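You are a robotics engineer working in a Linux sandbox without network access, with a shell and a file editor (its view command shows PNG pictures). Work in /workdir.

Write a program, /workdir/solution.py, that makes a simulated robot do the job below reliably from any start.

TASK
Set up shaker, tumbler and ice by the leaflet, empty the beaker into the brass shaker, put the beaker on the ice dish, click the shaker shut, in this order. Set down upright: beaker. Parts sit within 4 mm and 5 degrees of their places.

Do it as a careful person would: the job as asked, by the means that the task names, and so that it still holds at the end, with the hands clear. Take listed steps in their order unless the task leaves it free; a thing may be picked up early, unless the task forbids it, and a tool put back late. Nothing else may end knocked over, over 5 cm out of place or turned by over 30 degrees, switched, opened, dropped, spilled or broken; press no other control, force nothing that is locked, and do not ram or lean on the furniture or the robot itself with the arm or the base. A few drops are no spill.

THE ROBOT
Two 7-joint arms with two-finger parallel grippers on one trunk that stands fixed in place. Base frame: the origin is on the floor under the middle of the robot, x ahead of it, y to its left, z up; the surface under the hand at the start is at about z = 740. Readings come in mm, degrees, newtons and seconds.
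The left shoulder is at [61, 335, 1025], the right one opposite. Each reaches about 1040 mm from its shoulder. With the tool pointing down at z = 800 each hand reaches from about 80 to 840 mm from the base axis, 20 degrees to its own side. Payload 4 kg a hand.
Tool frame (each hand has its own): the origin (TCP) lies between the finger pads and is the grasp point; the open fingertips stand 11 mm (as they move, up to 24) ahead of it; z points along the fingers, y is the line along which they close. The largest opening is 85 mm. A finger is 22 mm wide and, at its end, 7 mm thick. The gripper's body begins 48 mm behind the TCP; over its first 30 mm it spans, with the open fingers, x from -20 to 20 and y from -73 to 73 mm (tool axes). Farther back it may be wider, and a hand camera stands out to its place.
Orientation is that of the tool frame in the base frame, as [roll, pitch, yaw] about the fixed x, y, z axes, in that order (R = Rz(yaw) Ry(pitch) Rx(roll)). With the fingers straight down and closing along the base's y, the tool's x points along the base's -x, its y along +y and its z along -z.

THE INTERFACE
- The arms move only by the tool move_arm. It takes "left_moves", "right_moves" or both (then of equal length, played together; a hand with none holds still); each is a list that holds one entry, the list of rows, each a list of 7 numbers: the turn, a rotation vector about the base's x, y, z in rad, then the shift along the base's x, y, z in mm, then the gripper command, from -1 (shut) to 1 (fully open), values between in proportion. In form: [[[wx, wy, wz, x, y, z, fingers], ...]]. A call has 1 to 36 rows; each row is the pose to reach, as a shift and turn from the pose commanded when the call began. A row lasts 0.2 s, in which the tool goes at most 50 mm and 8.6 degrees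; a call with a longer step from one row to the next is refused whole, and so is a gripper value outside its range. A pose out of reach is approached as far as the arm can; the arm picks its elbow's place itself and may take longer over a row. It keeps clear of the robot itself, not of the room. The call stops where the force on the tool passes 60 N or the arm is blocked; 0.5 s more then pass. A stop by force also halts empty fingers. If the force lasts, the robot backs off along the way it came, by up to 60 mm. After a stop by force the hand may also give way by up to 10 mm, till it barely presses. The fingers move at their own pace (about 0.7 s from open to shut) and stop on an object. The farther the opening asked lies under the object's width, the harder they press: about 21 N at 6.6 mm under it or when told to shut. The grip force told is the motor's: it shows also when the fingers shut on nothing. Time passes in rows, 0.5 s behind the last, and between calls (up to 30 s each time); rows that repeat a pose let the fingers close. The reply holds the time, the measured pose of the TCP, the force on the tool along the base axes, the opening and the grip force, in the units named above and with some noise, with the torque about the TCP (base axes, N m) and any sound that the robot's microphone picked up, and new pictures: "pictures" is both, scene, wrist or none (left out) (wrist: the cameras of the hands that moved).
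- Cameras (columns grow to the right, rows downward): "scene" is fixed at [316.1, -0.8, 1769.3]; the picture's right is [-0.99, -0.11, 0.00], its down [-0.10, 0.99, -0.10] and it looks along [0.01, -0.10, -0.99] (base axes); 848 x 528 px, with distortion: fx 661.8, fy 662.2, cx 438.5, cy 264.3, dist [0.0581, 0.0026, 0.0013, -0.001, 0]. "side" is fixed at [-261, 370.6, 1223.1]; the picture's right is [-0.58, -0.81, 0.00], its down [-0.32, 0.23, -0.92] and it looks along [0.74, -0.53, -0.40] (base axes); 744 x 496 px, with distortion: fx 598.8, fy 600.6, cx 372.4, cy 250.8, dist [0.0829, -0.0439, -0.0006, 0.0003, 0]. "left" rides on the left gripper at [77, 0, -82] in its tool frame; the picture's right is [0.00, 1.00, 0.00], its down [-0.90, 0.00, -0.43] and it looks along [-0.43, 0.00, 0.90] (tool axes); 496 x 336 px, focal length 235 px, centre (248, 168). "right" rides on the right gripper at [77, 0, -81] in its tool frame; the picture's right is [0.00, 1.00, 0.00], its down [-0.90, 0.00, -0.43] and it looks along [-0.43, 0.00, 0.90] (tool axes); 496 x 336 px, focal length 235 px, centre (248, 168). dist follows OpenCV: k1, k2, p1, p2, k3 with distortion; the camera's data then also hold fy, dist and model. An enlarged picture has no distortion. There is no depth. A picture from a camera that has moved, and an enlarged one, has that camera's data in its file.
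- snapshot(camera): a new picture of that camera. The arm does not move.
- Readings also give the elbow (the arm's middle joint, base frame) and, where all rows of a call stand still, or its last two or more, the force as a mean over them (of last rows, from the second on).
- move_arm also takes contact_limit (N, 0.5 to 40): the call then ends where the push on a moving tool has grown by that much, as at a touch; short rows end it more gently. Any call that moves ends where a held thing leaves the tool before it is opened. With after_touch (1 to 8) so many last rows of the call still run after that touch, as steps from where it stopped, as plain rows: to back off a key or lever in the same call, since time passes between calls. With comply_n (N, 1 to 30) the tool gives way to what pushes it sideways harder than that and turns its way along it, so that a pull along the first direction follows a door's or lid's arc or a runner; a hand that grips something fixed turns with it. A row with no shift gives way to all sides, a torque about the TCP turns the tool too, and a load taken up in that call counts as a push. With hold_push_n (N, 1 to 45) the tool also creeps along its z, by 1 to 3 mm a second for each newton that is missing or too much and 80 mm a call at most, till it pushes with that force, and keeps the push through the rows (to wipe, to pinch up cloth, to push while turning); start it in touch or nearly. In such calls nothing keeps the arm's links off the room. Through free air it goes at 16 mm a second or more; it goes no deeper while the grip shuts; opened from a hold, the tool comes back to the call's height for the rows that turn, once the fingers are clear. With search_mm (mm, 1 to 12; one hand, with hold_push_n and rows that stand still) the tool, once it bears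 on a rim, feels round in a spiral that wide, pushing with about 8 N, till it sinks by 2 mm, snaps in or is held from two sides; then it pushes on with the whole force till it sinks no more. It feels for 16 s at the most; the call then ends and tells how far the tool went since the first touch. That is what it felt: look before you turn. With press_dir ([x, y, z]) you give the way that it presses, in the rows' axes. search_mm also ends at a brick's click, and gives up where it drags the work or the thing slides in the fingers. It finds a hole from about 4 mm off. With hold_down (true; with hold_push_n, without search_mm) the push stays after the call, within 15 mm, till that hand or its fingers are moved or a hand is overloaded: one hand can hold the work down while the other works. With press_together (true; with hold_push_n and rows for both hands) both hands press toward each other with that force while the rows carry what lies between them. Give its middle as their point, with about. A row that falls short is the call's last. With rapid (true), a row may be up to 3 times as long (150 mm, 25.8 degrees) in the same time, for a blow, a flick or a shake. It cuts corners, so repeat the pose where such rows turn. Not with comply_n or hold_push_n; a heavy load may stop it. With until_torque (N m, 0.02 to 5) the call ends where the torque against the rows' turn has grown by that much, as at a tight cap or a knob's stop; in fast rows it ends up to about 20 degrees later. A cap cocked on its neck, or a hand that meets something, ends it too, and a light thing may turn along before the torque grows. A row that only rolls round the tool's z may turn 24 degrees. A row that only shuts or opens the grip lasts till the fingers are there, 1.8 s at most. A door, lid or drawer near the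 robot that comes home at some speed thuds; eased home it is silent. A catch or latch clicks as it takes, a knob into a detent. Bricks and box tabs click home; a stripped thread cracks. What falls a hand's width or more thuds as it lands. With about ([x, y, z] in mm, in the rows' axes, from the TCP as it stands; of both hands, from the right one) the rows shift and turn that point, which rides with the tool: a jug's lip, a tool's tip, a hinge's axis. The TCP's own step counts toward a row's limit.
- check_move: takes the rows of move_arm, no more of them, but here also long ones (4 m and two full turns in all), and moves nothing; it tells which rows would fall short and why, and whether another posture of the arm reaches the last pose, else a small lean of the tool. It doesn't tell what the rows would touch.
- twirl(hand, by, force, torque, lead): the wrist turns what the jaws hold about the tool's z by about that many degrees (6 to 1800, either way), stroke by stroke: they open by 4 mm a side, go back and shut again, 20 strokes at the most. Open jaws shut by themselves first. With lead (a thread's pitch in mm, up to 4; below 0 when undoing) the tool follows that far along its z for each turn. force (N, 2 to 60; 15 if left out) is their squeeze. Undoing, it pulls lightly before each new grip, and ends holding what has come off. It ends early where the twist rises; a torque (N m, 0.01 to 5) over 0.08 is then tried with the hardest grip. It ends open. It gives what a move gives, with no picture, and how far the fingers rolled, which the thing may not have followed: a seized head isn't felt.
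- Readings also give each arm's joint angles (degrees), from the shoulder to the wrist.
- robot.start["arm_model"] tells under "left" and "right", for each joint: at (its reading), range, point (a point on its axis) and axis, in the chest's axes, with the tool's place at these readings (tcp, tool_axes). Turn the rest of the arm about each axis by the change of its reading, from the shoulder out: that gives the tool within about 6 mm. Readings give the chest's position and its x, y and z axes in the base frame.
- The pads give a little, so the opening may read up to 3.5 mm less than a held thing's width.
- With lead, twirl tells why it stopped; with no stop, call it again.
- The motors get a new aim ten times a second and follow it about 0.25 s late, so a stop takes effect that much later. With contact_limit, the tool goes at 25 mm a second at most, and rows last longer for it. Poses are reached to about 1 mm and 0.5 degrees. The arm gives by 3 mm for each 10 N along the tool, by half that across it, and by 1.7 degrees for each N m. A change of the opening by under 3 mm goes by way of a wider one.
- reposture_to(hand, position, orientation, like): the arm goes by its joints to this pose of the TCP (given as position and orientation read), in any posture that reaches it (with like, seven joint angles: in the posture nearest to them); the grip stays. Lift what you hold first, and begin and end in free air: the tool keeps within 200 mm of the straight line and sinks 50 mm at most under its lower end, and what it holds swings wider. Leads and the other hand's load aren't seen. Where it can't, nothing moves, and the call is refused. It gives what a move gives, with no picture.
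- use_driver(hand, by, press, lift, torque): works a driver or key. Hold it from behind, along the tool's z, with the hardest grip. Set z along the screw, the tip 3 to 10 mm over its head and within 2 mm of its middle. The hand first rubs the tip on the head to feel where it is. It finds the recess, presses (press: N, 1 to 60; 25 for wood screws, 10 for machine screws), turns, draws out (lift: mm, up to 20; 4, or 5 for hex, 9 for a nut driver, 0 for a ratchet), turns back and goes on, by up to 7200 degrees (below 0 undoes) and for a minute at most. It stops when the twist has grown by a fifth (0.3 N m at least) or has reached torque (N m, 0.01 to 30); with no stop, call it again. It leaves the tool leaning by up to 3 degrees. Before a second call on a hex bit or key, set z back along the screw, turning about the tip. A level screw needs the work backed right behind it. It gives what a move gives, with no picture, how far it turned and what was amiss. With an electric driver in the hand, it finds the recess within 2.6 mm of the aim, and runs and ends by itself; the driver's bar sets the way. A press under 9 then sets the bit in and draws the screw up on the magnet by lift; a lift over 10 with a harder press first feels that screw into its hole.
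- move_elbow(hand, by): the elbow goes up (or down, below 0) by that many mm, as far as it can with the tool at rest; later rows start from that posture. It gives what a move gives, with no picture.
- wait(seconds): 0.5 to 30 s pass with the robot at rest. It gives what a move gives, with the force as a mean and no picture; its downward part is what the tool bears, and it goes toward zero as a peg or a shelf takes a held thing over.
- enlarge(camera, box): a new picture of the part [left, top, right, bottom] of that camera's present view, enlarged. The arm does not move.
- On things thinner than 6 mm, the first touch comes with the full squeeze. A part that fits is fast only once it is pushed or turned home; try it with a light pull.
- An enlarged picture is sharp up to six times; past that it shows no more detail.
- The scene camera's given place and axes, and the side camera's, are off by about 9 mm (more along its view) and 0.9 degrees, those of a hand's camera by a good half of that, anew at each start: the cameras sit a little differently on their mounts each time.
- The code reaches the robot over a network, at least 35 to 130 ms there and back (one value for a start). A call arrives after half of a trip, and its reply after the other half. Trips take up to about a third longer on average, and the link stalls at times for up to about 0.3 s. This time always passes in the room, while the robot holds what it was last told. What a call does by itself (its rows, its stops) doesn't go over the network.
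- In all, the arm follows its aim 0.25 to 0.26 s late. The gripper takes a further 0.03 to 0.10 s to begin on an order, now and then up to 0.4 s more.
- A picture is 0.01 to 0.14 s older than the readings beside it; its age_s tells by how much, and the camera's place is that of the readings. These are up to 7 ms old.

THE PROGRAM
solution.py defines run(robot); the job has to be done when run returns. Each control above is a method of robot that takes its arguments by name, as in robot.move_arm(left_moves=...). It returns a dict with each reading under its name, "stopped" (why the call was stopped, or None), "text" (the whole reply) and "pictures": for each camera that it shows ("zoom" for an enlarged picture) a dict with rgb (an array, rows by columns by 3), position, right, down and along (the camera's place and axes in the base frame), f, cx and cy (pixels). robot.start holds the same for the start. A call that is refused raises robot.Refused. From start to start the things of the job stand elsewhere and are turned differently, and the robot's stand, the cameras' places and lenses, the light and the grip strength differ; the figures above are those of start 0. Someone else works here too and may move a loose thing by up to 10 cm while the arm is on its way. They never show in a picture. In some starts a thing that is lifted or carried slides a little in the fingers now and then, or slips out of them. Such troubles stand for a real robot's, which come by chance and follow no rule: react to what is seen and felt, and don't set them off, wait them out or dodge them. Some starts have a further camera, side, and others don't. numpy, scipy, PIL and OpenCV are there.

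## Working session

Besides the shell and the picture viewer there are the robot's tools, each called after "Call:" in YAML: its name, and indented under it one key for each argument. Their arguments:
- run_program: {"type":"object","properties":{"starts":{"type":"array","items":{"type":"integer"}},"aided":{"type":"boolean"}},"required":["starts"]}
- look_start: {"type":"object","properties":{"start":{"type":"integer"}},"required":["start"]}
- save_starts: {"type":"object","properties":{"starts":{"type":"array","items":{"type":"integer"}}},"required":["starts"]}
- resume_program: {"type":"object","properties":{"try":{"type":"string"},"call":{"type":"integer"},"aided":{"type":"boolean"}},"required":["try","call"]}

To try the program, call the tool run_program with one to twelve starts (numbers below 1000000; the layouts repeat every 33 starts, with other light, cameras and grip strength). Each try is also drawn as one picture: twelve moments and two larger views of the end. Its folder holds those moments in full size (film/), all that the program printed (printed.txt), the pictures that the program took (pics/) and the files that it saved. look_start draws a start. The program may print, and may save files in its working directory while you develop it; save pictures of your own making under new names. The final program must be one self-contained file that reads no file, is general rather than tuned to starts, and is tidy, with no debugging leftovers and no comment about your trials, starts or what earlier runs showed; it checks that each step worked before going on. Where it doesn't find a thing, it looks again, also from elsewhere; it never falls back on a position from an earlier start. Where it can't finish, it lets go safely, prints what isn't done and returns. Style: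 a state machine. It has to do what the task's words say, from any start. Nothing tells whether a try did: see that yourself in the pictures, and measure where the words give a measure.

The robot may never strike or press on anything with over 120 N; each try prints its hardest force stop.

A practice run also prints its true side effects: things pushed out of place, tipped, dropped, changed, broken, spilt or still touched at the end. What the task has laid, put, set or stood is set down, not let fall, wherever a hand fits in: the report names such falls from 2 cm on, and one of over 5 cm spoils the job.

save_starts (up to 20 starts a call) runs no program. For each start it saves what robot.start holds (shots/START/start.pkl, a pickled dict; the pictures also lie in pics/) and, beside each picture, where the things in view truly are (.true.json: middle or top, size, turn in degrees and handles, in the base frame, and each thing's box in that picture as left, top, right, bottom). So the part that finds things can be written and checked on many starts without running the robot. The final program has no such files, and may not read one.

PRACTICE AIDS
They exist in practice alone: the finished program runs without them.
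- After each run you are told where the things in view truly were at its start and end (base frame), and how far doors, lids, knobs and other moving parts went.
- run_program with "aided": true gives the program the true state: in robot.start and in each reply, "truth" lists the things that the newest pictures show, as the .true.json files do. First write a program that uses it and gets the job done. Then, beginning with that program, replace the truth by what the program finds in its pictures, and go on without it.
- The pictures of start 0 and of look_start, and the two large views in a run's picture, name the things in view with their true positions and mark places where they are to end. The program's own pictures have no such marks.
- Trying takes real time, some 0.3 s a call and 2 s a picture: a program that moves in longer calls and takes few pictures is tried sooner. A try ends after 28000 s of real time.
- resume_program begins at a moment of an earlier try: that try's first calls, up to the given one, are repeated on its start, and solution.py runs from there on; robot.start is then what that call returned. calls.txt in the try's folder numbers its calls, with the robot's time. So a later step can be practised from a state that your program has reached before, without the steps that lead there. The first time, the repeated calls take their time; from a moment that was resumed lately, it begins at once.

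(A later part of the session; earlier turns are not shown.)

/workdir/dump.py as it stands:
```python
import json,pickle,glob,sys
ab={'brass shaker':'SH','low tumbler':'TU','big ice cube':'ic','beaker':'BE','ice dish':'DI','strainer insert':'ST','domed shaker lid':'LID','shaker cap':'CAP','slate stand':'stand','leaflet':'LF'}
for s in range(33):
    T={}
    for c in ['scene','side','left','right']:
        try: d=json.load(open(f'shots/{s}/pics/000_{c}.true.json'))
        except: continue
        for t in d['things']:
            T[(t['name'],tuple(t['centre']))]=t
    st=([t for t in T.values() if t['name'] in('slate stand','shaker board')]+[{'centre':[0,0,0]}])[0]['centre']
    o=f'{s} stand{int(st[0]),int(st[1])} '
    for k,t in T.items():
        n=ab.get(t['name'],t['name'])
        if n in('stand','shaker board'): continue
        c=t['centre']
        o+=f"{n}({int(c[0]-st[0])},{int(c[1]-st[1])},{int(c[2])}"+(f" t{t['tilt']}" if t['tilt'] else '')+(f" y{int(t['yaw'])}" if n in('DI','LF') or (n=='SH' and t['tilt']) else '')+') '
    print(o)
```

```bash
cd /workdir && cat src/40_find.py dev/lib.py dev/t9.py
```

```text
# ---------------------------------------------------------------- finding things

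def blended(views, grid, z, feature):
    """A colour feature on the plane at height z, averaged over the views that show each place."""
    total, count = np.zeros(grid.size[::-1], np.float32), np.zeros(grid.size[::-1], np.float32)
    for view in views:
        image, valid = view.plan(grid, z)
        total += feature(image) * valid
        count += valid
    return np.where(count > 0, total / np.maximum(count, 1), total.sum() / max(count.sum(), 1)).astype(np.float32)


def match_pattern(field, grid, z, pattern, size, yaws, count):
    """The places and yaws where the field is most like pattern(x, y), which is 1, -1 or, to ignore, 0."""
    half = int(size / grid.step)
    offsets = np.dstack(np.meshgrid(*[np.arange(-half, half + 1) * grid.step] * 2))
    scores = []
    for yaw in yaws:
        kernel = pattern(offsets @ level(yaw)[:2], offsets @ level(yaw + 90)[:2]).astype(np.float32)
        kernel = np.where(kernel > 0, 1 / (kernel > 0).sum(), kernel / (kernel < 0).sum()).astype(np.float32)
        scores.append(cv2.filter2D(field, -1, kernel))
    best = np.argmax(scores, 0)
    return [(score, Pose(grid.place(row, column, z), turn(UP, yaws[best[row, column]])))
            for score, row, column in peaks(np.max(scores, 0), count, int(30 / grid.step))]


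def patch(half_x, half_y, border):
    return lambda x, y: (2.0 * ((abs(x) < half_x) & (abs(y) < half_y))
                         - ((abs(x) < half_x + border) & (abs(y) < half_y + border)))


def greyness(rgb):
    return -np.clip(warmth(rgb), 0.05, 0.35)


def paleness(rgb):
    return greyness(rgb) + np.clip(np.asarray(rgb, np.float32)[..., 2] / 700, 0, 0.2)


def guess_stand(view, table):
    def pattern(x, y):
        wells = sum(np.hypot(x - at, y) < radius for at, radius in Stand.WELLS.values())
        return np.where(wells, -1, patch(100, 50, 8)(x, y))

    grid = Grid([100, -600], [950, 600], 4.0)
    field = blended([view], grid, table + 30, lambda rgb: greyness(rgb) - rgb[..., 0] / np.float32(900))
    return match_pattern(field, grid, table + 10, pattern, 125, np.arange(0, 360, 10), 1)[0]


class EdgeSpace:
    """For each height and direction, how well the views agree on a level edge at each place."""

    DIRECTIONS = 8

    def __init__(self, views, low, high, step, contrast):
        self.grid = Grid(low, high, step)
        self.heights = np.arange(low[2], high[2] + 2 * step, 2 * step)
        total = np.zeros((len(self.heights), self.DIRECTIONS, *self.grid.size[::-1]), np.float32)
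        count = np.zeros((len(self.heights), 1, *self.grid.size[::-1]), np.float32)
        wide, middle = Grid(np.array(low[:2]) - 40, np.array(high[:2]) + 40, step / 2), self.heights.mean()
        for view in views:
            image, valid = view.plan(wide, middle)
            slopes, eye = colour_slopes(image, 0.8), view.camera.p
            valid = cv2.erode(valid.astype(np.uint8), np.ones((7, 7))).astype(np.float32)
            maps = []
            for a in np.arange(self.DIRECTIONS) * np.pi / self.DIRECTIONS:
                strength = np.maximum(edge_strength(slopes, np.float32(np.cos(a)), np.float32(np.sin(a))), 0)
                strength = cv2.dilate(strength / (strength + contrast), np.ones((3, 3)))
                maps.append((cv2.blur(strength, (3, 3)) - 0.7 * cv2.blur(strength, (21, 21))) * valid)
            for k, z in enumerate(self.heights):
                scale = (eye[2] - middle) / (eye[2] - z)
                shift = (eye[:2] + scale * (self.grid.low - eye[:2]) - wide.low) / wide.step
                M = np.column_stack([2 * scale * np.eye(2), shift])
                for layer, source in zip([*total[k], count[k, 0]], maps + [valid]):
                    layer += cv2.warpAffine(source, M, self.grid.size, flags=cv2.INTER_LINEAR | cv2.WARP_INVERSE_MAP)
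        self.space = np.pad(total / (count + 0.6), ((0, 0), (0, 0), (50, 50), (50, 50)))

    def match(self, line, poses, count):
        """The best places for a line, which is tried in each of the poses' heights and orientations."""
        columns, rows = self.grid.size
        scores = np.zeros((len(poses), rows, columns), np.float32)
        for score, pose in zip(scores, poses):
            points, tangents = pose(line[0]), line[1] @ pose.R.T
            across = np.round(np.arctan2(-tangents[:, 0], tangents[:, 1]) / np.pi * self.DIRECTIONS).astype(int)
            layers = np.abs(points[:, 2:] - self.heights).argmin(1)
            for k, d, (x, y) in zip(layers, across, 50 + np.round(points[:, :2] / self.grid.step).astype(int)):
                score += self.space[k, d % self.DIRECTIONS, y:y + rows, x:x + columns]
        best = scores.argmax(0)
        return [poses[best[row, column]].shifted(self.grid.place(row, column, 0))
                for _, row, column in peaks(scores.max(0), count, int(14 / self.grid.step))]


def resting_poses(table, tilts):
    """Ways to stand on the table, on the board, or tilted across the board's edge."""
    poses = [Pose(UP * table), Pose(UP * (table + 10))]
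    return poses + [Pose(UP * (table + 6), turn(level(a), tilt)) for tilt in tilts for a in range(0, 360, 45)]


def looks_right(kind, pose, views):
    """From 0 to 1, how well the colours at this pose suit this kind of thing."""
    shape = SHAPES[kind]
    if kind in ("cube", "leaflet", "stand"):
        return 1.0
    if kind == "dish":
        probes = oblong(84, 29, 8, 5)[0]
    else:
        heights = {"shaker": (25, 50, 75), "tumbler": (15, 40), "beaker": (20, 40), "strainer": (6,), "lid": (18, 28), "cap": (12, 22)}
        probes = np.vstack([circle(0.8 * shape.radius_at(z), z, 16)[0] for z in heights[kind]])
    colours = np.vstack([view.colours(pose(probes)) for view in views])
    if len(colours) < 8:
        return 0.0
    yellow, red, warm = (float(np.median(feature(colours))) for feature in (yellowness, redness, warmth))
    print_features.append((kind, round(yellow, 2), round(red, 2), round(warm, 2)))
    brass = np.interp(yellow, [0.25, 0.42], [0, 1])
    suits = {"dish": np.interp(warm, [0.2, 0.35], [1, 0]), "strainer": 1 - 0.7 * brass, "beaker": 1.0,
             "tumbler": (1 - 0.7 * brass) * np.interp(red, [0.1, 0.2], [1, 0])}
    return float(suits.get(kind, brass))

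print_features = []


class Search:
    """Looks for things of a kind in some views of one part of the table."""

    TILTS = {"shaker": (11,), "tumbler": (9, 16), "beaker": (), "strainer": (7, 13), "lid": (9,), "cap": (16,)}

    def __init__(self, views, low, high, table):
        self.views, self.low, self.high, self.table = views, np.array(low[:2]), np.array(high[:2]), table
        self.grid, self.spaces = Grid(low, high, 4.0), {}

    def space(self, fine):
        if fine not in self.spaces:
            bottom, top, step, contrast = (33, 57, 1.4, 0.02) if fine else (8, 132, 2.2, 0.05)
            self.spaces[fine] = EdgeSpace(self.views, [*self.low, self.table + bottom], [*self.high, self.table + top], step, contrast)
        return self.spaces[fine]

    def match(self, z, feature, pattern, size, yaws, count):
        field = blended(self.views, self.grid, self.table + z, feature)
        return [pose for _, pose in match_pattern(field, self.grid, self.table + z, pattern, size, yaws, count)]

    def guesses(self, kind):
        """Rough poses, each with how far it may be off."""
        shape, table = SHAPES[kind], self.table
        if kind == "dish":
            found = self.match(14, paleness, patch(95, 39, 14), 125, np.arange(0, 180, 6), 4)
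            return [(pose.at_height(table + z), 7) for pose in found for z in (0, 10)]
        if kind == "leaflet":
            found = self.match(0, paleness, lambda x, y: np.sign(x) * (abs(x) < 30) * np.where(abs(y) < 210, 1, -(x > 0) * 1.0 * (abs(y) < 245)),
                               250, np.arange(-36, 37, 3), 3)
            return [(pose, 16) for pose in found]
        if kind == "cube":
            top = joined([stroke(turn(UP, a) @ [17.7, -14, 36.2], turn(UP, a) @ [17.7, 14, 36.2], 3.5) for a in range(0, 360, 90)])
            poses = [Pose(UP * (table + z), turn(UP, yaw)) for z in (0, 10, 14, 18) for yaw in np.arange(0, 90, 7.5)]
            return [(pose, 4) for pose in self.space(True).match(top, poses, 10)]
        rings = joined([circle(*ring, 28) for ring in shape.rings + ([(44, 8)] if kind == "lid" else [])])
        found = [(pose, 5) for pose in self.space(False).match(rings, resting_poses(table, self.TILTS[kind]), 6)]
        if kind == "shaker":
            for spot in self.match(45, yellowness, patch(55, 36, 22), 100, np.arange(0, 180, 10), 2):
                for tilt, z in ((87, 37), (55, 59)):
                    for yaw in (spot.yaw, spot.yaw + 180):
                        R = turn(level(yaw + 90), tilt)
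                        found.append((Pose(spot.at_height(table + z).p - R @ shape.middle, R), 16))
        return found

    def find(self, kind, others):
        """The things of this kind that may be there, the likeliest first."""
        shape, found = SHAPES[kind], []
        opaque = [other for other in others if not other.shape.clear and other.kind not in ("board", "stand", "dish")]
        freedom = {"leaflet": [30, 30, 0.1, 0.01, 0.01, 10], "dish": [20, 20, 6, 5, 5, 10], "cube": [10, 10, 4, 6, 6, 15]}.get(kind)
        for guess, reach in self.guesses(kind):
            if clashes(Thing(kind, guess), others):
                continue
            pose, score = fit_pose(shape, guess, self.views, reach, opaque, freedom)
            if reach > 10:
                pose, score = fit_pose(shape, pose, self.views, 6, opaque, freedom)
            thing = Thing(kind, pose, score * looks_right(kind, pose, self.views))
            if not clashes(thing, others):
                found.append(thing)
        return sorted(found, key=lambda thing: -thing.score)


def clashes(thing, others):
    """Whether the thing would take up the room of another one."""
    for other in others:
        if other.kind == "board" or {thing.kind, other.kind} in ({"dish", "cube"}, {"dish", "beaker"}):
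            continue
        a, b = sorted((thing, other), key=lambda one: one.shape.radius)
        gap = min(b.distance(point) for point in (a.centre, np.append(a.centre[:2], b.centre[2])))
        if gap < (-5 if b.kind == "leaflet" else 8):
            return True
    return False


import pickle,glob,time,sys,os
for _f in sorted(glob.glob('/workdir/src/*.py')): exec(compile(open(_f).read(),_f,'exec'))
np.set_printoptions(precision=2,suppress=True,linewidth=170)
def load(path):
    d=pickle.load(open(path,'rb'))
    for p in d['pics']: p['rgb']=cv2.imdecode(p['png'],1)[:,:,::-1].copy()
    return d
def draw(view,shape,pose,im=None,col=(0,255,0),sc=1):
    if im is None: im=cv2.resize(view.rgb[:,:,::-1],None,fx=sc,fy=sc,interpolation=cv2.INTER_CUBIC)
    P,T=shape.outline(pose.local(view.camera.p))
    for u in view.project(pose(P))[0]:
        u=(u+.5)*sc-.5
        if abs(u).max()<5000: cv2.circle(im,tuple(int(a) for a in np.round(u*16)),12,col,-1,cv2.LINE_AA,4)
    return im
def mont(ims,n,out='v/a.png'):
    H=max(i.shape[0] for i in ims);W=max(i.shape[1] for i in ims)
    ims=[cv2.copyMakeBorder(i,0,H-i.shape[0],0,W-i.shape[1],0) for i in ims]
    while len(ims)%n: ims.append(ims[0]*0)
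    cv2.imwrite(out,np.vstack([np.hstack(ims[i:i+n]) for i in range(0,len(ims),n)]))

def stitch(tiles):
    p=dict(tiles[0]); p['rgb']=np.hstack([np.vstack([tiles[0]['rgb'],tiles[1]['rgb']]),np.vstack([tiles[2]['rgb'],tiles[3]['rgb']])]); return p
KIND={'brass shaker':'shaker','low tumbler':'tumbler','big ice cube':'cube','beaker':'beaker','ice dish':'dish','strainer insert':'strainer','domed shaker lid':'lid','shaker cap':'cap','slate stand':'stand','leaflet':'leaflet','shaker board':'board'}
def prepare(s):
    d=load(f'data/s{s}.pkl'); st=Pose(*d['stand0']) if 'stand0' in d else Pose([518,-70,770],turn(UP,90)); st=st.at_height(750)
    views=[];ice=[]
    for side in HANDS:
        m=Pose();V=[];raw=[]
        for i in range(6):
            p=stitch([p for p in d['pics'] if p['tag']==f'tile{i}' and p.get('side')==side]); v=View(p,m); v.hidden=finger_mask(v,Pose(*p['tool']),p['width'],7); V.append(v); raw.append(p)
        st,sc=fit_mount(SHAPES['stand'],st,V)
        for v,p in zip(V,raw): v.hidden=finger_mask(v,Pose(*p['tool']),p['width'],2.5)
        views+=V
        for p in d['pics']:
            if p.get('side')==side and p['tag'][:-1]=='ice':
                v=View(p,m); v.hidden=finger_mask(v,Pose(*p['tool']),p['width'],2.5); ice.append(v)
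    T={}
    for t in d['truth']:
        if not any(np.linalg.norm(np.array(t['centre'])-u['centre'])<5 for u in T.get(KIND[t['name']],[])): T.setdefault(KIND[t['name']],[]).append(t)
    return st,views,ice,T
def crop(v,things,r,size=240):
    u,z=v.project(things[0].centre); h=v.f*r/z
    if not v.shows(u): return None
    sc=size/(2*h); M=np.array([[sc,0,size/2-sc*u[0]],[0,sc,size/2-sc*u[1]]]); im=cv2.warpAffine(v.rgb[:,:,::-1],M,(size,size),flags=cv2.INTER_CUBIC)
    for t in things:
      P,_=t.shape.outline(t.pose.local(v.camera.p)); U=v.project(t.pose(P))[0]
      for w in U[v.shows(U)]: cv2.circle(im,tuple(int(a) for a in np.round((M@[*w,1])*16)),10,(0,255,0),-1,cv2.LINE_AA,4)
    return im
exec(open('dev/lib.py').read())
ims=[]
for s in sys.argv[1:]:
    t0=time.time(); st,views,ice,T=prepare(s); print('==',s,st.p,round(time.time()-t0,1))
    S=Search(views,st.p[:2]-[230,470],st.p[:2]+[330,470],740)
    others=[Thing('stand',st)]
    for kind in('leaflet','dish','shaker','beaker','lid','strainer','tumbler','cap','cube'):
        t0=time.time(); print_features.clear(); F=S.find(kind,others); n=3 if kind=='cube' else 1
        keep=[]
        for f in F:
            if not any(np.linalg.norm(f.centre-k.centre)<25 for k in keep): keep.append(f)
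        o=''
        for f in keep[:n]:
            t=min(T.get(kind,[{'centre':[0,0,0],'tilt':0,'yaw':0}]),key=lambda t:np.linalg.norm(f.centre-t['centre']))
            o+=f" {f.score:.2f} err {(f.centre-t['centre']).round(1)} tilt {f.pose.tilt:.0f}/{t['tilt']}"+(f" yaw {wrap(f.pose.yaw-t['yaw'],90):.1f}" if kind in('cube','dish','leaflet') else '')
            others.append(f)
        print_features.clear(); looks_right(kind,keep[0].pose,views)
        print(kind,o,'next',[round(f.score,2) for f in keep[n:n+2]],print_features[0][1:] if print_features else '',round(time.time()-t0,1))
        if s==sys.argv[1]:
            c=[crop(v,keep[:n],{'leaflet':260,'dish':110,'cube':100}.get(kind,keep[0].shape.radius+keep[0].shape.height/3+5)) for v in views]; c=[a for a in c if a is not None]; ims+=(c[:1]+c[-3:]+c*4)[:4]
mont(ims,8)
```

```bash
cd /workdir && sed -i 's/-(x > 0) \* 1.0 \*/-1.0 * (x > 0) */' src/40_find.py && time python3 dev/t9.py 33 63 45 56 6; cat dev/xb.py dev/x3.py
```

```text
== 33 [ 369.18 -120.72  750.  ] 2.0
leaflet  0.58 err [ -28.4 -183.3  -66.4] tilt 0/0 yaw -0.2 next [0.55, 0.51]  0.8
dish  0.81 err [ 2.1 -0.1 -2.3] tilt 3/0 yaw -0.0 next [0.53, 0.47] (0.02, -0.01, 0.04) 1.0
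shaker  0.63 err [ 2.3 -1.  -1.1] tilt 57/57 next [0.18, 0.1] (0.59, -0.05, 0.68) 8.9
beaker  0.71 err [ 0.4  0.3 -0.8] tilt 0/0 next [0.48, 0.22] (0.4, 0.18, 0.68) 0.5
lid  0.59 err [ 0.9 -1.  -1.7] tilt 1/0 next [0.15] (0.58, -0.04, 0.67) 0.7
strainer  0.69 err [ 1.3 -0.3 -0.2] tilt 10/10 next [] (0.14, -0.02, 0.2) 1.0
tumbler  0.65 err [ 0.8 -1.1 -0.6] tilt 1/0 next [] (0.21, 0.01, 0.34) 0.5
cap  0.58 err [ 0.1 -0.6 -2.1] tilt 1/0 next [] (0.51, -0.06, 0.61) 0.2
cube  0.61 err [ 1.1 -0.4 -0.3] tilt 3/0 yaw -1.4 0.53 err [ -0.5   1.  -16.4] tilt 4/0 yaw -1.9 0.47 err [ -0.8   0.7 -18.5] tilt 2/0 yaw 0.7 next [0.36, 0.32]  9.4
== 63 [618.44 -19.72 750.  ] 1.0
leaflet  0.57 err [-59.7  -5.8 -66.8] tilt 0/0 yaw 0.6 next [0.46, 0.43]  0.9
dish  0.75 err [ 1.4  0.  -2.8] tilt 2/0 yaw 0.1 next [0.56] (0.02, 0.0, 0.03) 0.8
shaker  0.18 err [-310.5 -384.6   -7.6] tilt 41/62 next [0.17, 0.13] (0.55, -0.03, 0.65) 8.0
beaker  0.63 err [ 1.8  1.  -5.9] tilt 0/0 next [0.28, 0.15] (0.36, 0.14, 0.61) 0.4
lid  0.01 err [156.5 -84.6  -6.7] tilt 19/8 next [] (0.26, -0.01, 0.38) 0.2
strainer  0.70 err [ 0.4  0.2 -0. ] tilt 2/2 next [] (0.21, -0.04, 0.28) 0.4
tumbler  0.72 err [ 0.3  0.8 -0.7] tilt 12/12 next [] (0.2, -0.0, 0.31) 0.5
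import pickle,time,json
CAM=np.array([77,0,-82.])
def view_pose(target,heading,lean,dist):
    R=tool_axes(heading,lean); ray=R@unit([-0.2,0,1])
    return Pose(np.array(target)-ray*dist-R@CAM,R)
def travel(arm,pose):
    k=arm.kinematics
    like,m=k.easy_postures([pose])
    q,least=k.follow(arm.joints,[[pose]])
    if least[0]>5 and np.abs(q[0]-like[0]).max()<60:
        s=arm.move(pose,rest=2)
        if not s: return
        print('move failed',s)
    ok=arm.reposture(pose,like[0]); print('rp',end=' ')
    arm.move(pose,rest=2)
DATA=[]
def keep(tag,arm,rep,cam):
    p=dict(rep['pictures'][cam]); p['png']=cv2.imencode('.png',p.pop('rgb')[:,:,::-1])[1]; p['tag']=tag
    if arm: p['side']=arm.side; p['tool']=(arm.pose.p,arm.pose.R); p['width']=arm.width
    DATA.append(p); return p
def proj(p,X):
    d=np.array(X,float)-p['position']; z=d@p['along']
    return np.array([p['cx']+p['f']*(d@p['right'])/z,p['cy']+p['f']*(d@p['down'])/z]),z
def zoom_on(robot,arm,p,X,r,tag):
    u,z=proj(p,X); h=min(167,max(28,235*r/z)); w=h*496/336
    x0=np.clip(u[0]-w,0,496-2*w); y0=np.clip(u[1]-h,0,336-2*h)
    return keep(tag,arm,robot.enlarge(camera=arm.side,box=[int(x0),int(y0),int(x0+2*w),int(y0+2*h)]),'zoom')
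def best_view(arm,target,heading,lean,dist):
    c=[(abs(dl)+abs(dd)/8+abs(dh)/3,view_pose(target,heading+dh,lean+dl,dist+dd)) for dl in(0,-8,8,16,-16,24) for dd in(0,-40,40,-80) for dh in (0,-25,25)]
    c=[a for a in c if a[1].p[2]>915]
    q,m=arm.kinematics.easy_postures([a[1] for a in c])
    cost=np.array([a[0] for a in c])+np.maximum(0,15-m)*10
    return c[int(np.argmin(cost))][1]
import pickle,time,json
CAM=np.array([77,0,-82.])
def view_pose(target,heading,lean,dist):
    R=tool_axes(heading,lean); ray=R@unit([-0.2,0,1])
    return Pose(np.array(target)-ray*dist-R@CAM,R)
def travel(arm,pose):
    k=arm.kinematics
    like,m=k.easy_postures([pose])
    q,least=k.follow(arm.joints,[[pose]])
    if least[0]>5 and np.abs(q[0]-like[0]).max()<60:
        s=arm.move(pose,rest=2)
        if not s: return
        print('move failed',s)
    ok=arm.reposture(pose,like[0]); print('rp',end=' ')
    arm.move(pose,rest=2)
DATA=[]
def keep(tag,arm,rep,cam):
    p=dict(rep['pictures'][cam]); p['png']=cv2.imencode('.png',p.pop('rgb')[:,:,::-1])[1]; p['tag']=tag
    if arm: p['side']=arm.side; p['tool']=(arm.pose.p,arm.pose.R); p['width']=arm.width
    DATA.append(p); return p
def proj(p,X):
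    d=np.array(X,float)-p['position']; z=d@p['along']
    return np.array([p['cx']+p['f']*(d@p['right'])/z,p['cy']+p['f']*(d@p['down'])/z]),z
def zoom_on(robot,arm,p,X,r,tag):
    u,z=proj(p,X); h=min(167,max(28,235*r/z)); w=h*496/336
    x0=np.clip(u[0]-w,0,496-2*w); y0=np.clip(u[1]-h,0,336-2*h)
    return keep(tag,arm,robot.enlarge(camera=arm.side,box=[int(x0),int(y0),int(x0+2*w),int(y0+2*h)]),'zoom')
def best_view(arm,target,heading,lean,dist):
    c=[(abs(dl)+abs(dd)/8+abs(dh)/3,view_pose(target,heading+dh,lean+dl,dist+dd)) for dl in(0,-8,8,16,-16,24) for dd in(0,-40,40,-80) for dh in (0,-25,25)]
    c=[a for a in c if a[1].p[2]>915]
    q,m=arm.kinematics.easy_postures([a[1] for a in c])
    cost=np.array([a[0] for a in c])+np.maximum(0,15-m)*10
    return c[int(np.argmin(cost))][1]
def run(robot):
    t0=time.time()
    L=Link(robot); arms={s:Arm(L,s) for s in HANDS}
    truth={}
    def note(rep):
        for t in rep.get('truth',[]): truth[(t['name'],tuple(np.round(np.array(t['centre'])/1)))]=t
    note(robot.start)
    sc,S=max((spot_stand(View(robot.start['pictures'][c]),770) for c in HANDS),key=lambda a:a[0]); stand0=S; S=S.p-[0,0,10]
    park={s:Pose([250,500*a.sign,1100],tool_axes(45*a.sign)) for s,a in arms.items()}
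    travel(arms['left'],park['left'])
    for s in('right','left'):
        a=arms[s]; sg=a.sign; out=a.outward(S)
        views=[([20,310*sg],80*sg,15,390),([-50,220*sg],0,0,390),([100,260*sg],0,25,400),([0,0],out-80*sg,42,300),([0,0],out,32,300),([0,0],out+80*sg,15,300)]
        for i,(xy,h,l,d) in enumerate(views):
            travel(a,best_view(a,S+[*xy,0],h,l,d))
            rep=robot.snapshot(camera=s); p=keep(f'full{i}',a,rep,s); note(rep)
            for x in(0,248):
                for y in(0,168): keep(f'tile{i}',a,robot.enlarge(camera=s,box=[x,y,x+248,y+168]),'zoom')
        if s=='left':
            C=np.mean([t['centre'] for t in truth.values() if t['name']=='big ice cube'],0); out=a.outward(C)
            for i,(h,l) in enumerate([(80,-15),(0,-15),(0,38),(-90,42)]):
                travel(a,best_view(a,C,h,l,270))
                rep=robot.snapshot(camera=s); p=keep(f'icefull{i}',a,rep,s)
                zoom_on(robot,a,p,C,85,f'ice{i}')
        else: travel(a,park[s])
    pickle.dump({'pics':DATA,'truth':list(truth.values()),'stand0':(stand0.p,stand0.R)},open('data.pkl','wb'))
    print('real',time.time()-t0)Traceback (most recent call last):
  File "/workdir/dev/t9.py", line 17, in <module>
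    print_features.clear(); looks_right(kind,keep[0].pose,views)
                                             ~~~~^^^
IndexError: list index out of range

real	0m38.562s
user	0m35.754s
sys	0m9.108s
```

View /workdir/start0/pics/000_side.png

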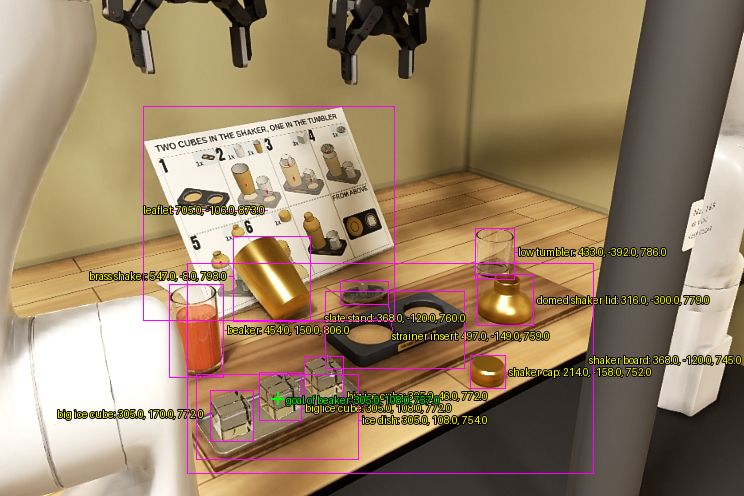

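```bash
cd /workdir && sed -i 's/        print_features.clear(); looks_right(kind,keep\[0\].pose,views)/        if not keep: print(kind,"none"); continue\n        print_features.clear(); looks_right(kind,keep[0].pose,views)/' dev/t9.py && time python3 dev/t9.py 33 45 56 6; python3 dump.py | head -80
```

```text
== 33 [ 369.18 -120.72  750.  ] 2.2
leaflet  0.58 err [ -28.4 -183.3  -66.4] tilt 0/0 yaw -0.2 next [0.55, 0.51]  0.8
dish  0.81 err [ 2.1 -0.1 -2.3] tilt 3/0 yaw -0.0 next [0.53, 0.47] (0.02, -0.01, 0.04) 0.9
shaker  0.63 err [ 2.3 -1.  -1.1] tilt 57/57 next [0.18, 0.1] (0.59, -0.05, 0.68) 9.6
beaker  0.71 err [ 0.4  0.3 -0.8] tilt 0/0 next [0.48, 0.22] (0.4, 0.18, 0.68) 0.5
lid  0.59 err [ 0.9 -1.  -1.7] tilt 1/0 next [0.15] (0.58, -0.04, 0.67) 0.8
strainer  0.69 err [ 1.3 -0.3 -0.2] tilt 10/10 next [] (0.14, -0.02, 0.2) 1.0
tumbler  0.65 err [ 0.8 -1.1 -0.6] tilt 1/0 next [] (0.21, 0.01, 0.34) 0.5
cap  0.58 err [ 0.1 -0.6 -2.1] tilt 1/0 next [] (0.51, -0.06, 0.61) 0.2
cube  0.61 err [ 1.1 -0.4 -0.3] tilt 3/0 yaw -1.4 0.53 err [ -0.5   1.  -16.4] tilt 4/0 yaw -1.9 0.47 err [ -0.8   0.7 -18.5] tilt 2/0 yaw 0.7 next [0.36, 0.32]  8.8
== 45 [ 417.7  -170.71  750.  ] 0.9
leaflet  0.71 err [-59.8  -1.9 -66.5] tilt 0/0 yaw 0.4 next [0.49]  0.9
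dish  0.67 err [ 1.6 -1.4  0.2] tilt 0/0 yaw -0.3 next [0.41] (0.03, 0.01, 0.07) 0.8
shaker  0.55 err [ 0.1 -0.7 -0.1] tilt 0/0 next [0.18, 0.14] (0.44, 0.01, 0.62) 8.7
beaker  0.70 err [ 1.6  0.4 -3.9] tilt 1/0 next [0.51, 0.27] (0.32, 0.13, 0.56) 0.5
lid  0.56 err [-0.2 -1.1 -1.6] tilt 8/7 next [0.0] (0.55, -0.05, 0.66) 0.6
strainer  0.67 err [-0. -1.  0.] tilt 2/2 next [] (0.19, -0.04, 0.25) 0.4
tumbler  0.66 err [ 0.4 -0.5 -0.4] tilt 1/0 next [] (0.22, -0.01, 0.34) 0.5
cap  0.62 err [-0.  -1.2 -1.1] tilt 1/0 next [] (0.57, -0.06, 0.67) 0.1
cube  0.42 err [  0.7  -0.9 -18.9] tilt 3/13 yaw 1.2 0.40 err [  1.7   1.5 -18.3] tilt 5/14 yaw 2.6 0.39 err [ -0.8  -2.2 -16.2] tilt 7/0 yaw 1.7 next [0.33]  8.0
== 56 [ 467.68 -119.89  750.  ] 0.9
leaflet  0.77 err [-59.4   0.2 -67. ] tilt 0/0 yaw 0.1 next [0.65, 0.63]  0.9
dish  0.74 err [ 1.1 -0.4 -0.1] tilt 10/9 yaw 0.2 next [0.49, 0.43] (0.01, 0.0, 0.03) 1.0
shaker  0.25 err [ -68.8 -546.   -65.8] tilt 40/0 next [0.24, 0.2] (0.53, -0.0, 0.64) 8.1
beaker  0.73 err [ 0.5 -0.1 -1.7] tilt 0/0 next [0.38, 0.35] (0.4, 0.15, 0.65) 0.5
lid none
strainer  0.66 err [ 0.1 -0.3  0.7] tilt 0/0 next [] (0.2, -0.02, 0.28) 0.5
tumbler  0.67 err [ 0.6 -0.4 -0.9] tilt 1/0 next [] (0.2, 0.02, 0.34) 0.5
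cap  0.56 err [-0.3 -0.3 -1.4] tilt 17/16 next [0.0] (0.43, -0.07, 0.53) 0.4
cube  0.57 err [ 0.3 -0.1 -0.2] tilt 1/0 yaw 1.2 0.56 err [ 0.9  0.2 -0.7] tilt 4/90 yaw -12.8 0.54 err [ 1.2 -1.2  0.5] tilt 1/90 yaw -23.1 next [0.39, 0.38]  8.0
== 6 [518.44 -68.92 750.  ] 0.9
leaflet  0.53 err [-60.1  -0.2 -66.7] tilt 0/0 yaw -0.4 next [0.49]  0.8
dish  0.75 err [ 0.3 -0.7  1.1] tilt 0/0 yaw 0.4 next [0.48, 0.46] (0.03, -0.01, 0.05) 0.9
shaker  0.52 err [-0.7  0.7 -0.2] tilt 1/0 next [0.23, 0.12] (0.61, 0.01, 0.72) 9.2
beaker  0.65 err [-0.7  0.5 -1.1] tilt 1/0 next [0.24, 0.2] (0.4, 0.17, 0.65) 0.4
lid  0.52 err [-0.2  0.6 -0.9] tilt 8/8 next [0.0, 0.0] (0.52, -0.06, 0.62) 0.8
strainer  0.73 err [0.4 1.  1. ] tilt 1/0 next [] (0.17, -0.03, 0.23) 0.5
tumbler  0.64 err [0.1 0.7 0.7] tilt 12/12 next [] (0.21, -0.02, 0.32) 0.7
cap  0.55 err [-0.1  1.1 -0. ] tilt 0/0 next [] (0.63, -0.08, 0.7) 0.1
cube  0.52 err [-0.2  0.8 -0.1] tilt 2/0 yaw 0.7 0.49 err [  0.6   0.8 -12.2] tilt 3/0 yaw -2.4 0.41 err [-0.2 -0.1 -0.3] tilt 1/0 yaw -0.0 next [0.2]  7.8
0 stand(368, -120) SH(179,112,798 t57 y24) TU(65,-272,786) ic(-63,290,772) ic(-63,228,772) ic(-63,166,772) BE(86,270,806) DI(-63,228,754 y-90) ST(129,-29,759 t10) LID(-52,-180,779) CAP(-154,-38,752) LF(337,14,873 y-80) 
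1 stand(518, -70) SH(146,183,799) TU(103,-26,786) ic(-63,290,772) ic(-63,228,772) ic(-63,166,772) BE(81,364,796) DI(-63,228,754 y-90) ST(68,-363,759 t9) LID(-116,-208,777 t11) CAP(-101,-336,757 t15) 
2 stand(368, -70) SH(96,206,809) TU(-21,-162,786) ic(-63,290,772) ic(-63,228,772) ic(-63,166,772) BE(33,361,796) DI(-63,228,754 y-90) ST(96,-322,763) LID(143,-36,774 t7) CAP(-42,-345,758 t16) LF(316,7,873 y-91) 
3 stand(468, -70) SH(177,196,777 t87 y-90) TU(126,-159,782 t14) ic(-63,290,772) ic(-63,228,772) ic(-63,166,772) BE(28,305,806) DI(-63,228,754 y-90) ST(54,-322,763) LID(-142,-90,774 t7) CAP(-118,-263,758 t18) 
4 stand(518, -70) SH(71,197,809) TU(144,-124,776) ic(-63,290,772) ic(-63,228,772) ic(-63,166,772) BE(119,357,796) DI(-63,228,754 y-90) ST(-147,-296,753) LID(-145,16,774 t7) CAP(12,-177,762) 
5 stand(418, -70) SH(201,213,777 t87 y106) TU(155,-200,776) ic(-63,290,772) ic(-63,228,772) ic(-63,166,772) BE(69,328,806) DI(-63,228,754 y-90) ST(125,-342,759 t11) LID(126,-87,776 t9) CAP(-4,-329,762) 
6 stand(518, -70) SH(145,111,799) TU(129,-167,781 t12) ic(-63,291,768) ic(-66,249,768) ic(-77,198,772) BE(95,312,806) DI(-54,186,754 y12) ST(-71,-377,753) LID(135,-35,775 t8) CAP(148,-283,752) 
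7 stand(468, -20) SH(83,169,809) TU(128,-90,782 t13) ic(-63,290,768) ic(-63,228,768) ic(-70,176,772) BE(94,299,806) DI(-87,165,754 y-176) ST(43,-316,763) LID(-4,-169,779) CAP(-90,-32,762) 
8 stand(418, -20) SH(48,180,809) TU(60,-243,786) ic(-63,290,768) ic(-63,228,768) ic(-63,166,768) BE(8,282,806) DI(-76,387,744 y173) ST(150,-93,753) LID(-127,-312,775 t8) CAP(-28,-323,762) 
9 stand(418, -70) SH(45,162,809) TU(75,-170,786) ic(-63,290,772) ic(-63,228,772) ic(-63,166,772) BE(88,305,806) DI(-63,228,754 y-90) ST(-47,-197,763) LID(-137,-71,775 t8) CAP(-30,-377,752) LF(316,69,873 y-72) 
10 stand(0, 0) SH(566,110,809) TU(655,-175,776) ic(455,220,772) ic(455,158,772) ic(455,96,772) BE(549,199,806) DI(455,158,754 y-90) ST(620,-413,761 t13) LID(394,-193,776 t10) CAP(507,-236,762) 
11 stand(0, 0) SH(660,181,799) TU(654,-140,776) ic(455,270,772) ic(455,208,772) ic(455,146,772) BE(559,307,806) DI(455,208,754 y-90) ST(522,-322,763) LID(378,-104,775 t8) CAP(396,-350,757 t14) 
12 stand(418, -170) SH(101,209,809) TU(142,-149,776) ic(-65,290,776 t14) ic(-65,228,776 t13) ic(-60,167,777) BE(9,382,796) DI(-93,259,754 y-90) ST(-53,-368,754 t2) LID(-141,-267,775 t7) CAP(15,-285,762) LF(327,-17,873 y-89) 
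13 stand(418, -20) SH(139,198,804 t11 y-102) TU(104,-125,786) ic(-63,290,772) ic(-63,228,772) ic(-63,166,772) BE(21,328,806) DI(-63,228,754 y-90) ST(96,-237,763) LID(-52,-180,779) CAP(-87,0,762) 
14 stand(468, -20) SH(133,99,804 t13 y-105) TU(156,-114,776) ic(-64,293,768) ic(-62,244,772) ic(-63,166,768) BE(146,277,796) DI(-37,234,754 y-173) ST(55,-367,754 t2) LID(-89,-287,779) CAP(78,-241,762) LF(315,-40,873 y-89) 
15 stand(518, -70) SH(74,210,809) TU(137,-72,776) ic(-63,290,772) ic(-63,228,772) ic(-63,166,772) BE(50,390,796) DI(-63,228,754 y-90) ST(-103,-314,763) LID(136,55,775 t8) CAP(156,-184,752) 
16 stand(0, 0) SH(684,-87,777 t87 y-98) TU(656,-154,781 t10) ic(455,170,768) ic(455,108,768) ic(455,46,768) BE(607,174,806) DI(522,77,754 y-88) ST(483,-493,753) LID(389,-141,776 t9) CAP(657,-350,752) 
17 stand(468, -120) SH(80,192,809) TU(121,-164,783 t16) ic(-64,292,776 t11) ic(-60,202,768 t90) ic(-63,165,768) BE(100,371,796) DI(-43,334,754 y-82) ST(117,-49,761 t14) LID(47,-367,774 t7) CAP(-149,-299,752) 
18 stand(0, 0) SH(561,45,803 t10 y39) TU(570,-235,776) ic(355,220,772) ic(355,158,772) ic(355,96,772) BE(484,236,806) DI(355,158,754 y-90) ST(478,-363,763) LID(442,-235,779) CAP(269,-215,752) 
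19 stand(468, -70) SH(135,186,804 t12 y177) TU(120,-57,783 t17) ic(-63,290,772) ic(-63,228,772) ic(-63,166,772) BE(61,325,806) DI(-63,228,754 y-90) ST(93,-290,763) LID(-144,-150,774 t7) CAP(-77,-360,752) 
20 stand(518, -170) SH(47,195,809) TU(129,-99,781 t13) ic(-63,290,772) ic(-63,228,772) ic(-63,166,772) BE(24,372,796) DI(-63,228,754 y-90) ST(38,-371,753) LID(-52,-180,779) CAP(-120,-274,758 t16) 
21 stand(468, -70) SH(140,98,804 t10 y-164) TU(125,-92,782 t14) ic(-63,290,772) ic(-63,228,772) ic(-63,166,772) BE(24,296,806) DI(-63,228,754 y-90) ST(86,-346,760 t12) LID(-135,-129,775 t8) CAP(-114,-4,759 t21) 
22 stand(0, 0) SH(592,204,802 t48 y-139) TU(540,-73,783 t15) ic(355,320,772) ic(355,258,772) ic(355,196,772) BE(470,405,796) DI(355,258,754 y-90) ST(282,-168,759 t9) LID(356,-337,774 t7) CAP(285,-53,752) 
23 stand(468, -120) SH(48,180,809) TU(104,-81,786) ic(-38,287,768 t90) ic(-33,235,768 t90) ic(-63,166,768) BE(50,358,796) DI(-119,211,752 t9 y84) ST(102,-244,763) LID(-33,-347,776 t10) CAP(-120,-51,758 t16) 
24 stand(0, 0) SH(602,100,804 t12 y-66) TU(593,-250,782 t14) ic(469,298,758) ic(336,192,772) ic(412,134,772) BE(616,198,796) DI(375,166,754 y-46) ST(602,-365,759 t10) LID(399,-297,779) CAP(350,-77,758 t18) 
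25 stand(468, -120) SH(166,101,777 t87 y84) TU(-47,-154,786) ic(-63,290,772) ic(-63,228,772) ic(-63,166,772) BE(139,309,796) DI(-63,228,754 y-90) ST(82,-339,762 t15) LID(-134,25,775 t8) CAP(142,-82,752) 
26 stand(368, 30) SH(150,157,799) TU(125,-40,782 t14) ic(-64,290,776 t13) ic(-64,228,776 t13) ic(-24,192,772) BE(91,297,806) DI(-36,241,754 y-89) ST(44,-339,761 t15) LID(-138,-150,775 t8) CAP(136,-164,752) 
27 stand(518, -70) SH(75,176,809) TU(123,-86,782 t15) ic(-63,290,772) ic(-63,228,772) ic(-63,166,772) BE(133,311,796) DI(-63,228,754 y-90) ST(59,-375,753) LID(130,50,776 t9) CAP(50,-221,762) 
28 stand(468, -70) SH(67,186,809) TU(126,-165,782 t14) ic(-63,290,772) ic(-48,232,772) ic(-64,167,776 t12) BE(141,293,796) DI(-45,239,754 y97) ST(96,-308,763) LID(-138,-73,775 t8) CAP(-65,-339,759 t21) 
29 stand(418, -170) SH(194,172,777 t87 y116) TU(98,-88,786) ic(-62,294,768) ic(-60,254,768) ic(-55,195,772) BE(94,323,806) DI(-76,188,754 y-5) ST(35,-345,760 t13) LID(-138,-154,775 t8) CAP(-121,-55,758 t16) 
30 stand(0, 0) SH(799,102,796 t62 y87) TU(748,-45,781 t12) ic(555,270,772) ic(555,208,772) ic(555,146,772) BE(716,275,806) DI(555,208,754 y-90) ST(760,-289,754 t2) LID(480,-304,775 t8) CAP(645,-392,752) 
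31 stand(368, -20) SH(42,206,809) TU(78,-171,786) ic(-63,290,772) ic(-63,228,772) ic(-63,166,772) BE(47,380,796) DI(-63,228,754 y-90) ST(-22,-367,754 t2) LID(-135,-36,775 t8) CAP(91,-284,762) 
32 stand(0, 0) SH(723,69,777 t87 y89) TU(648,-182,781 t12) ic(455,170,772) ic(455,108,772) ic(455,46,772) BE(615,245,796) DI(455,108,754 y-90) ST(395,-173,760 t12) LID(604,-337,779) CAP(435,-393,762) 
real	1m30.917s
user	1m25.340s
sys	0m20.887s
```

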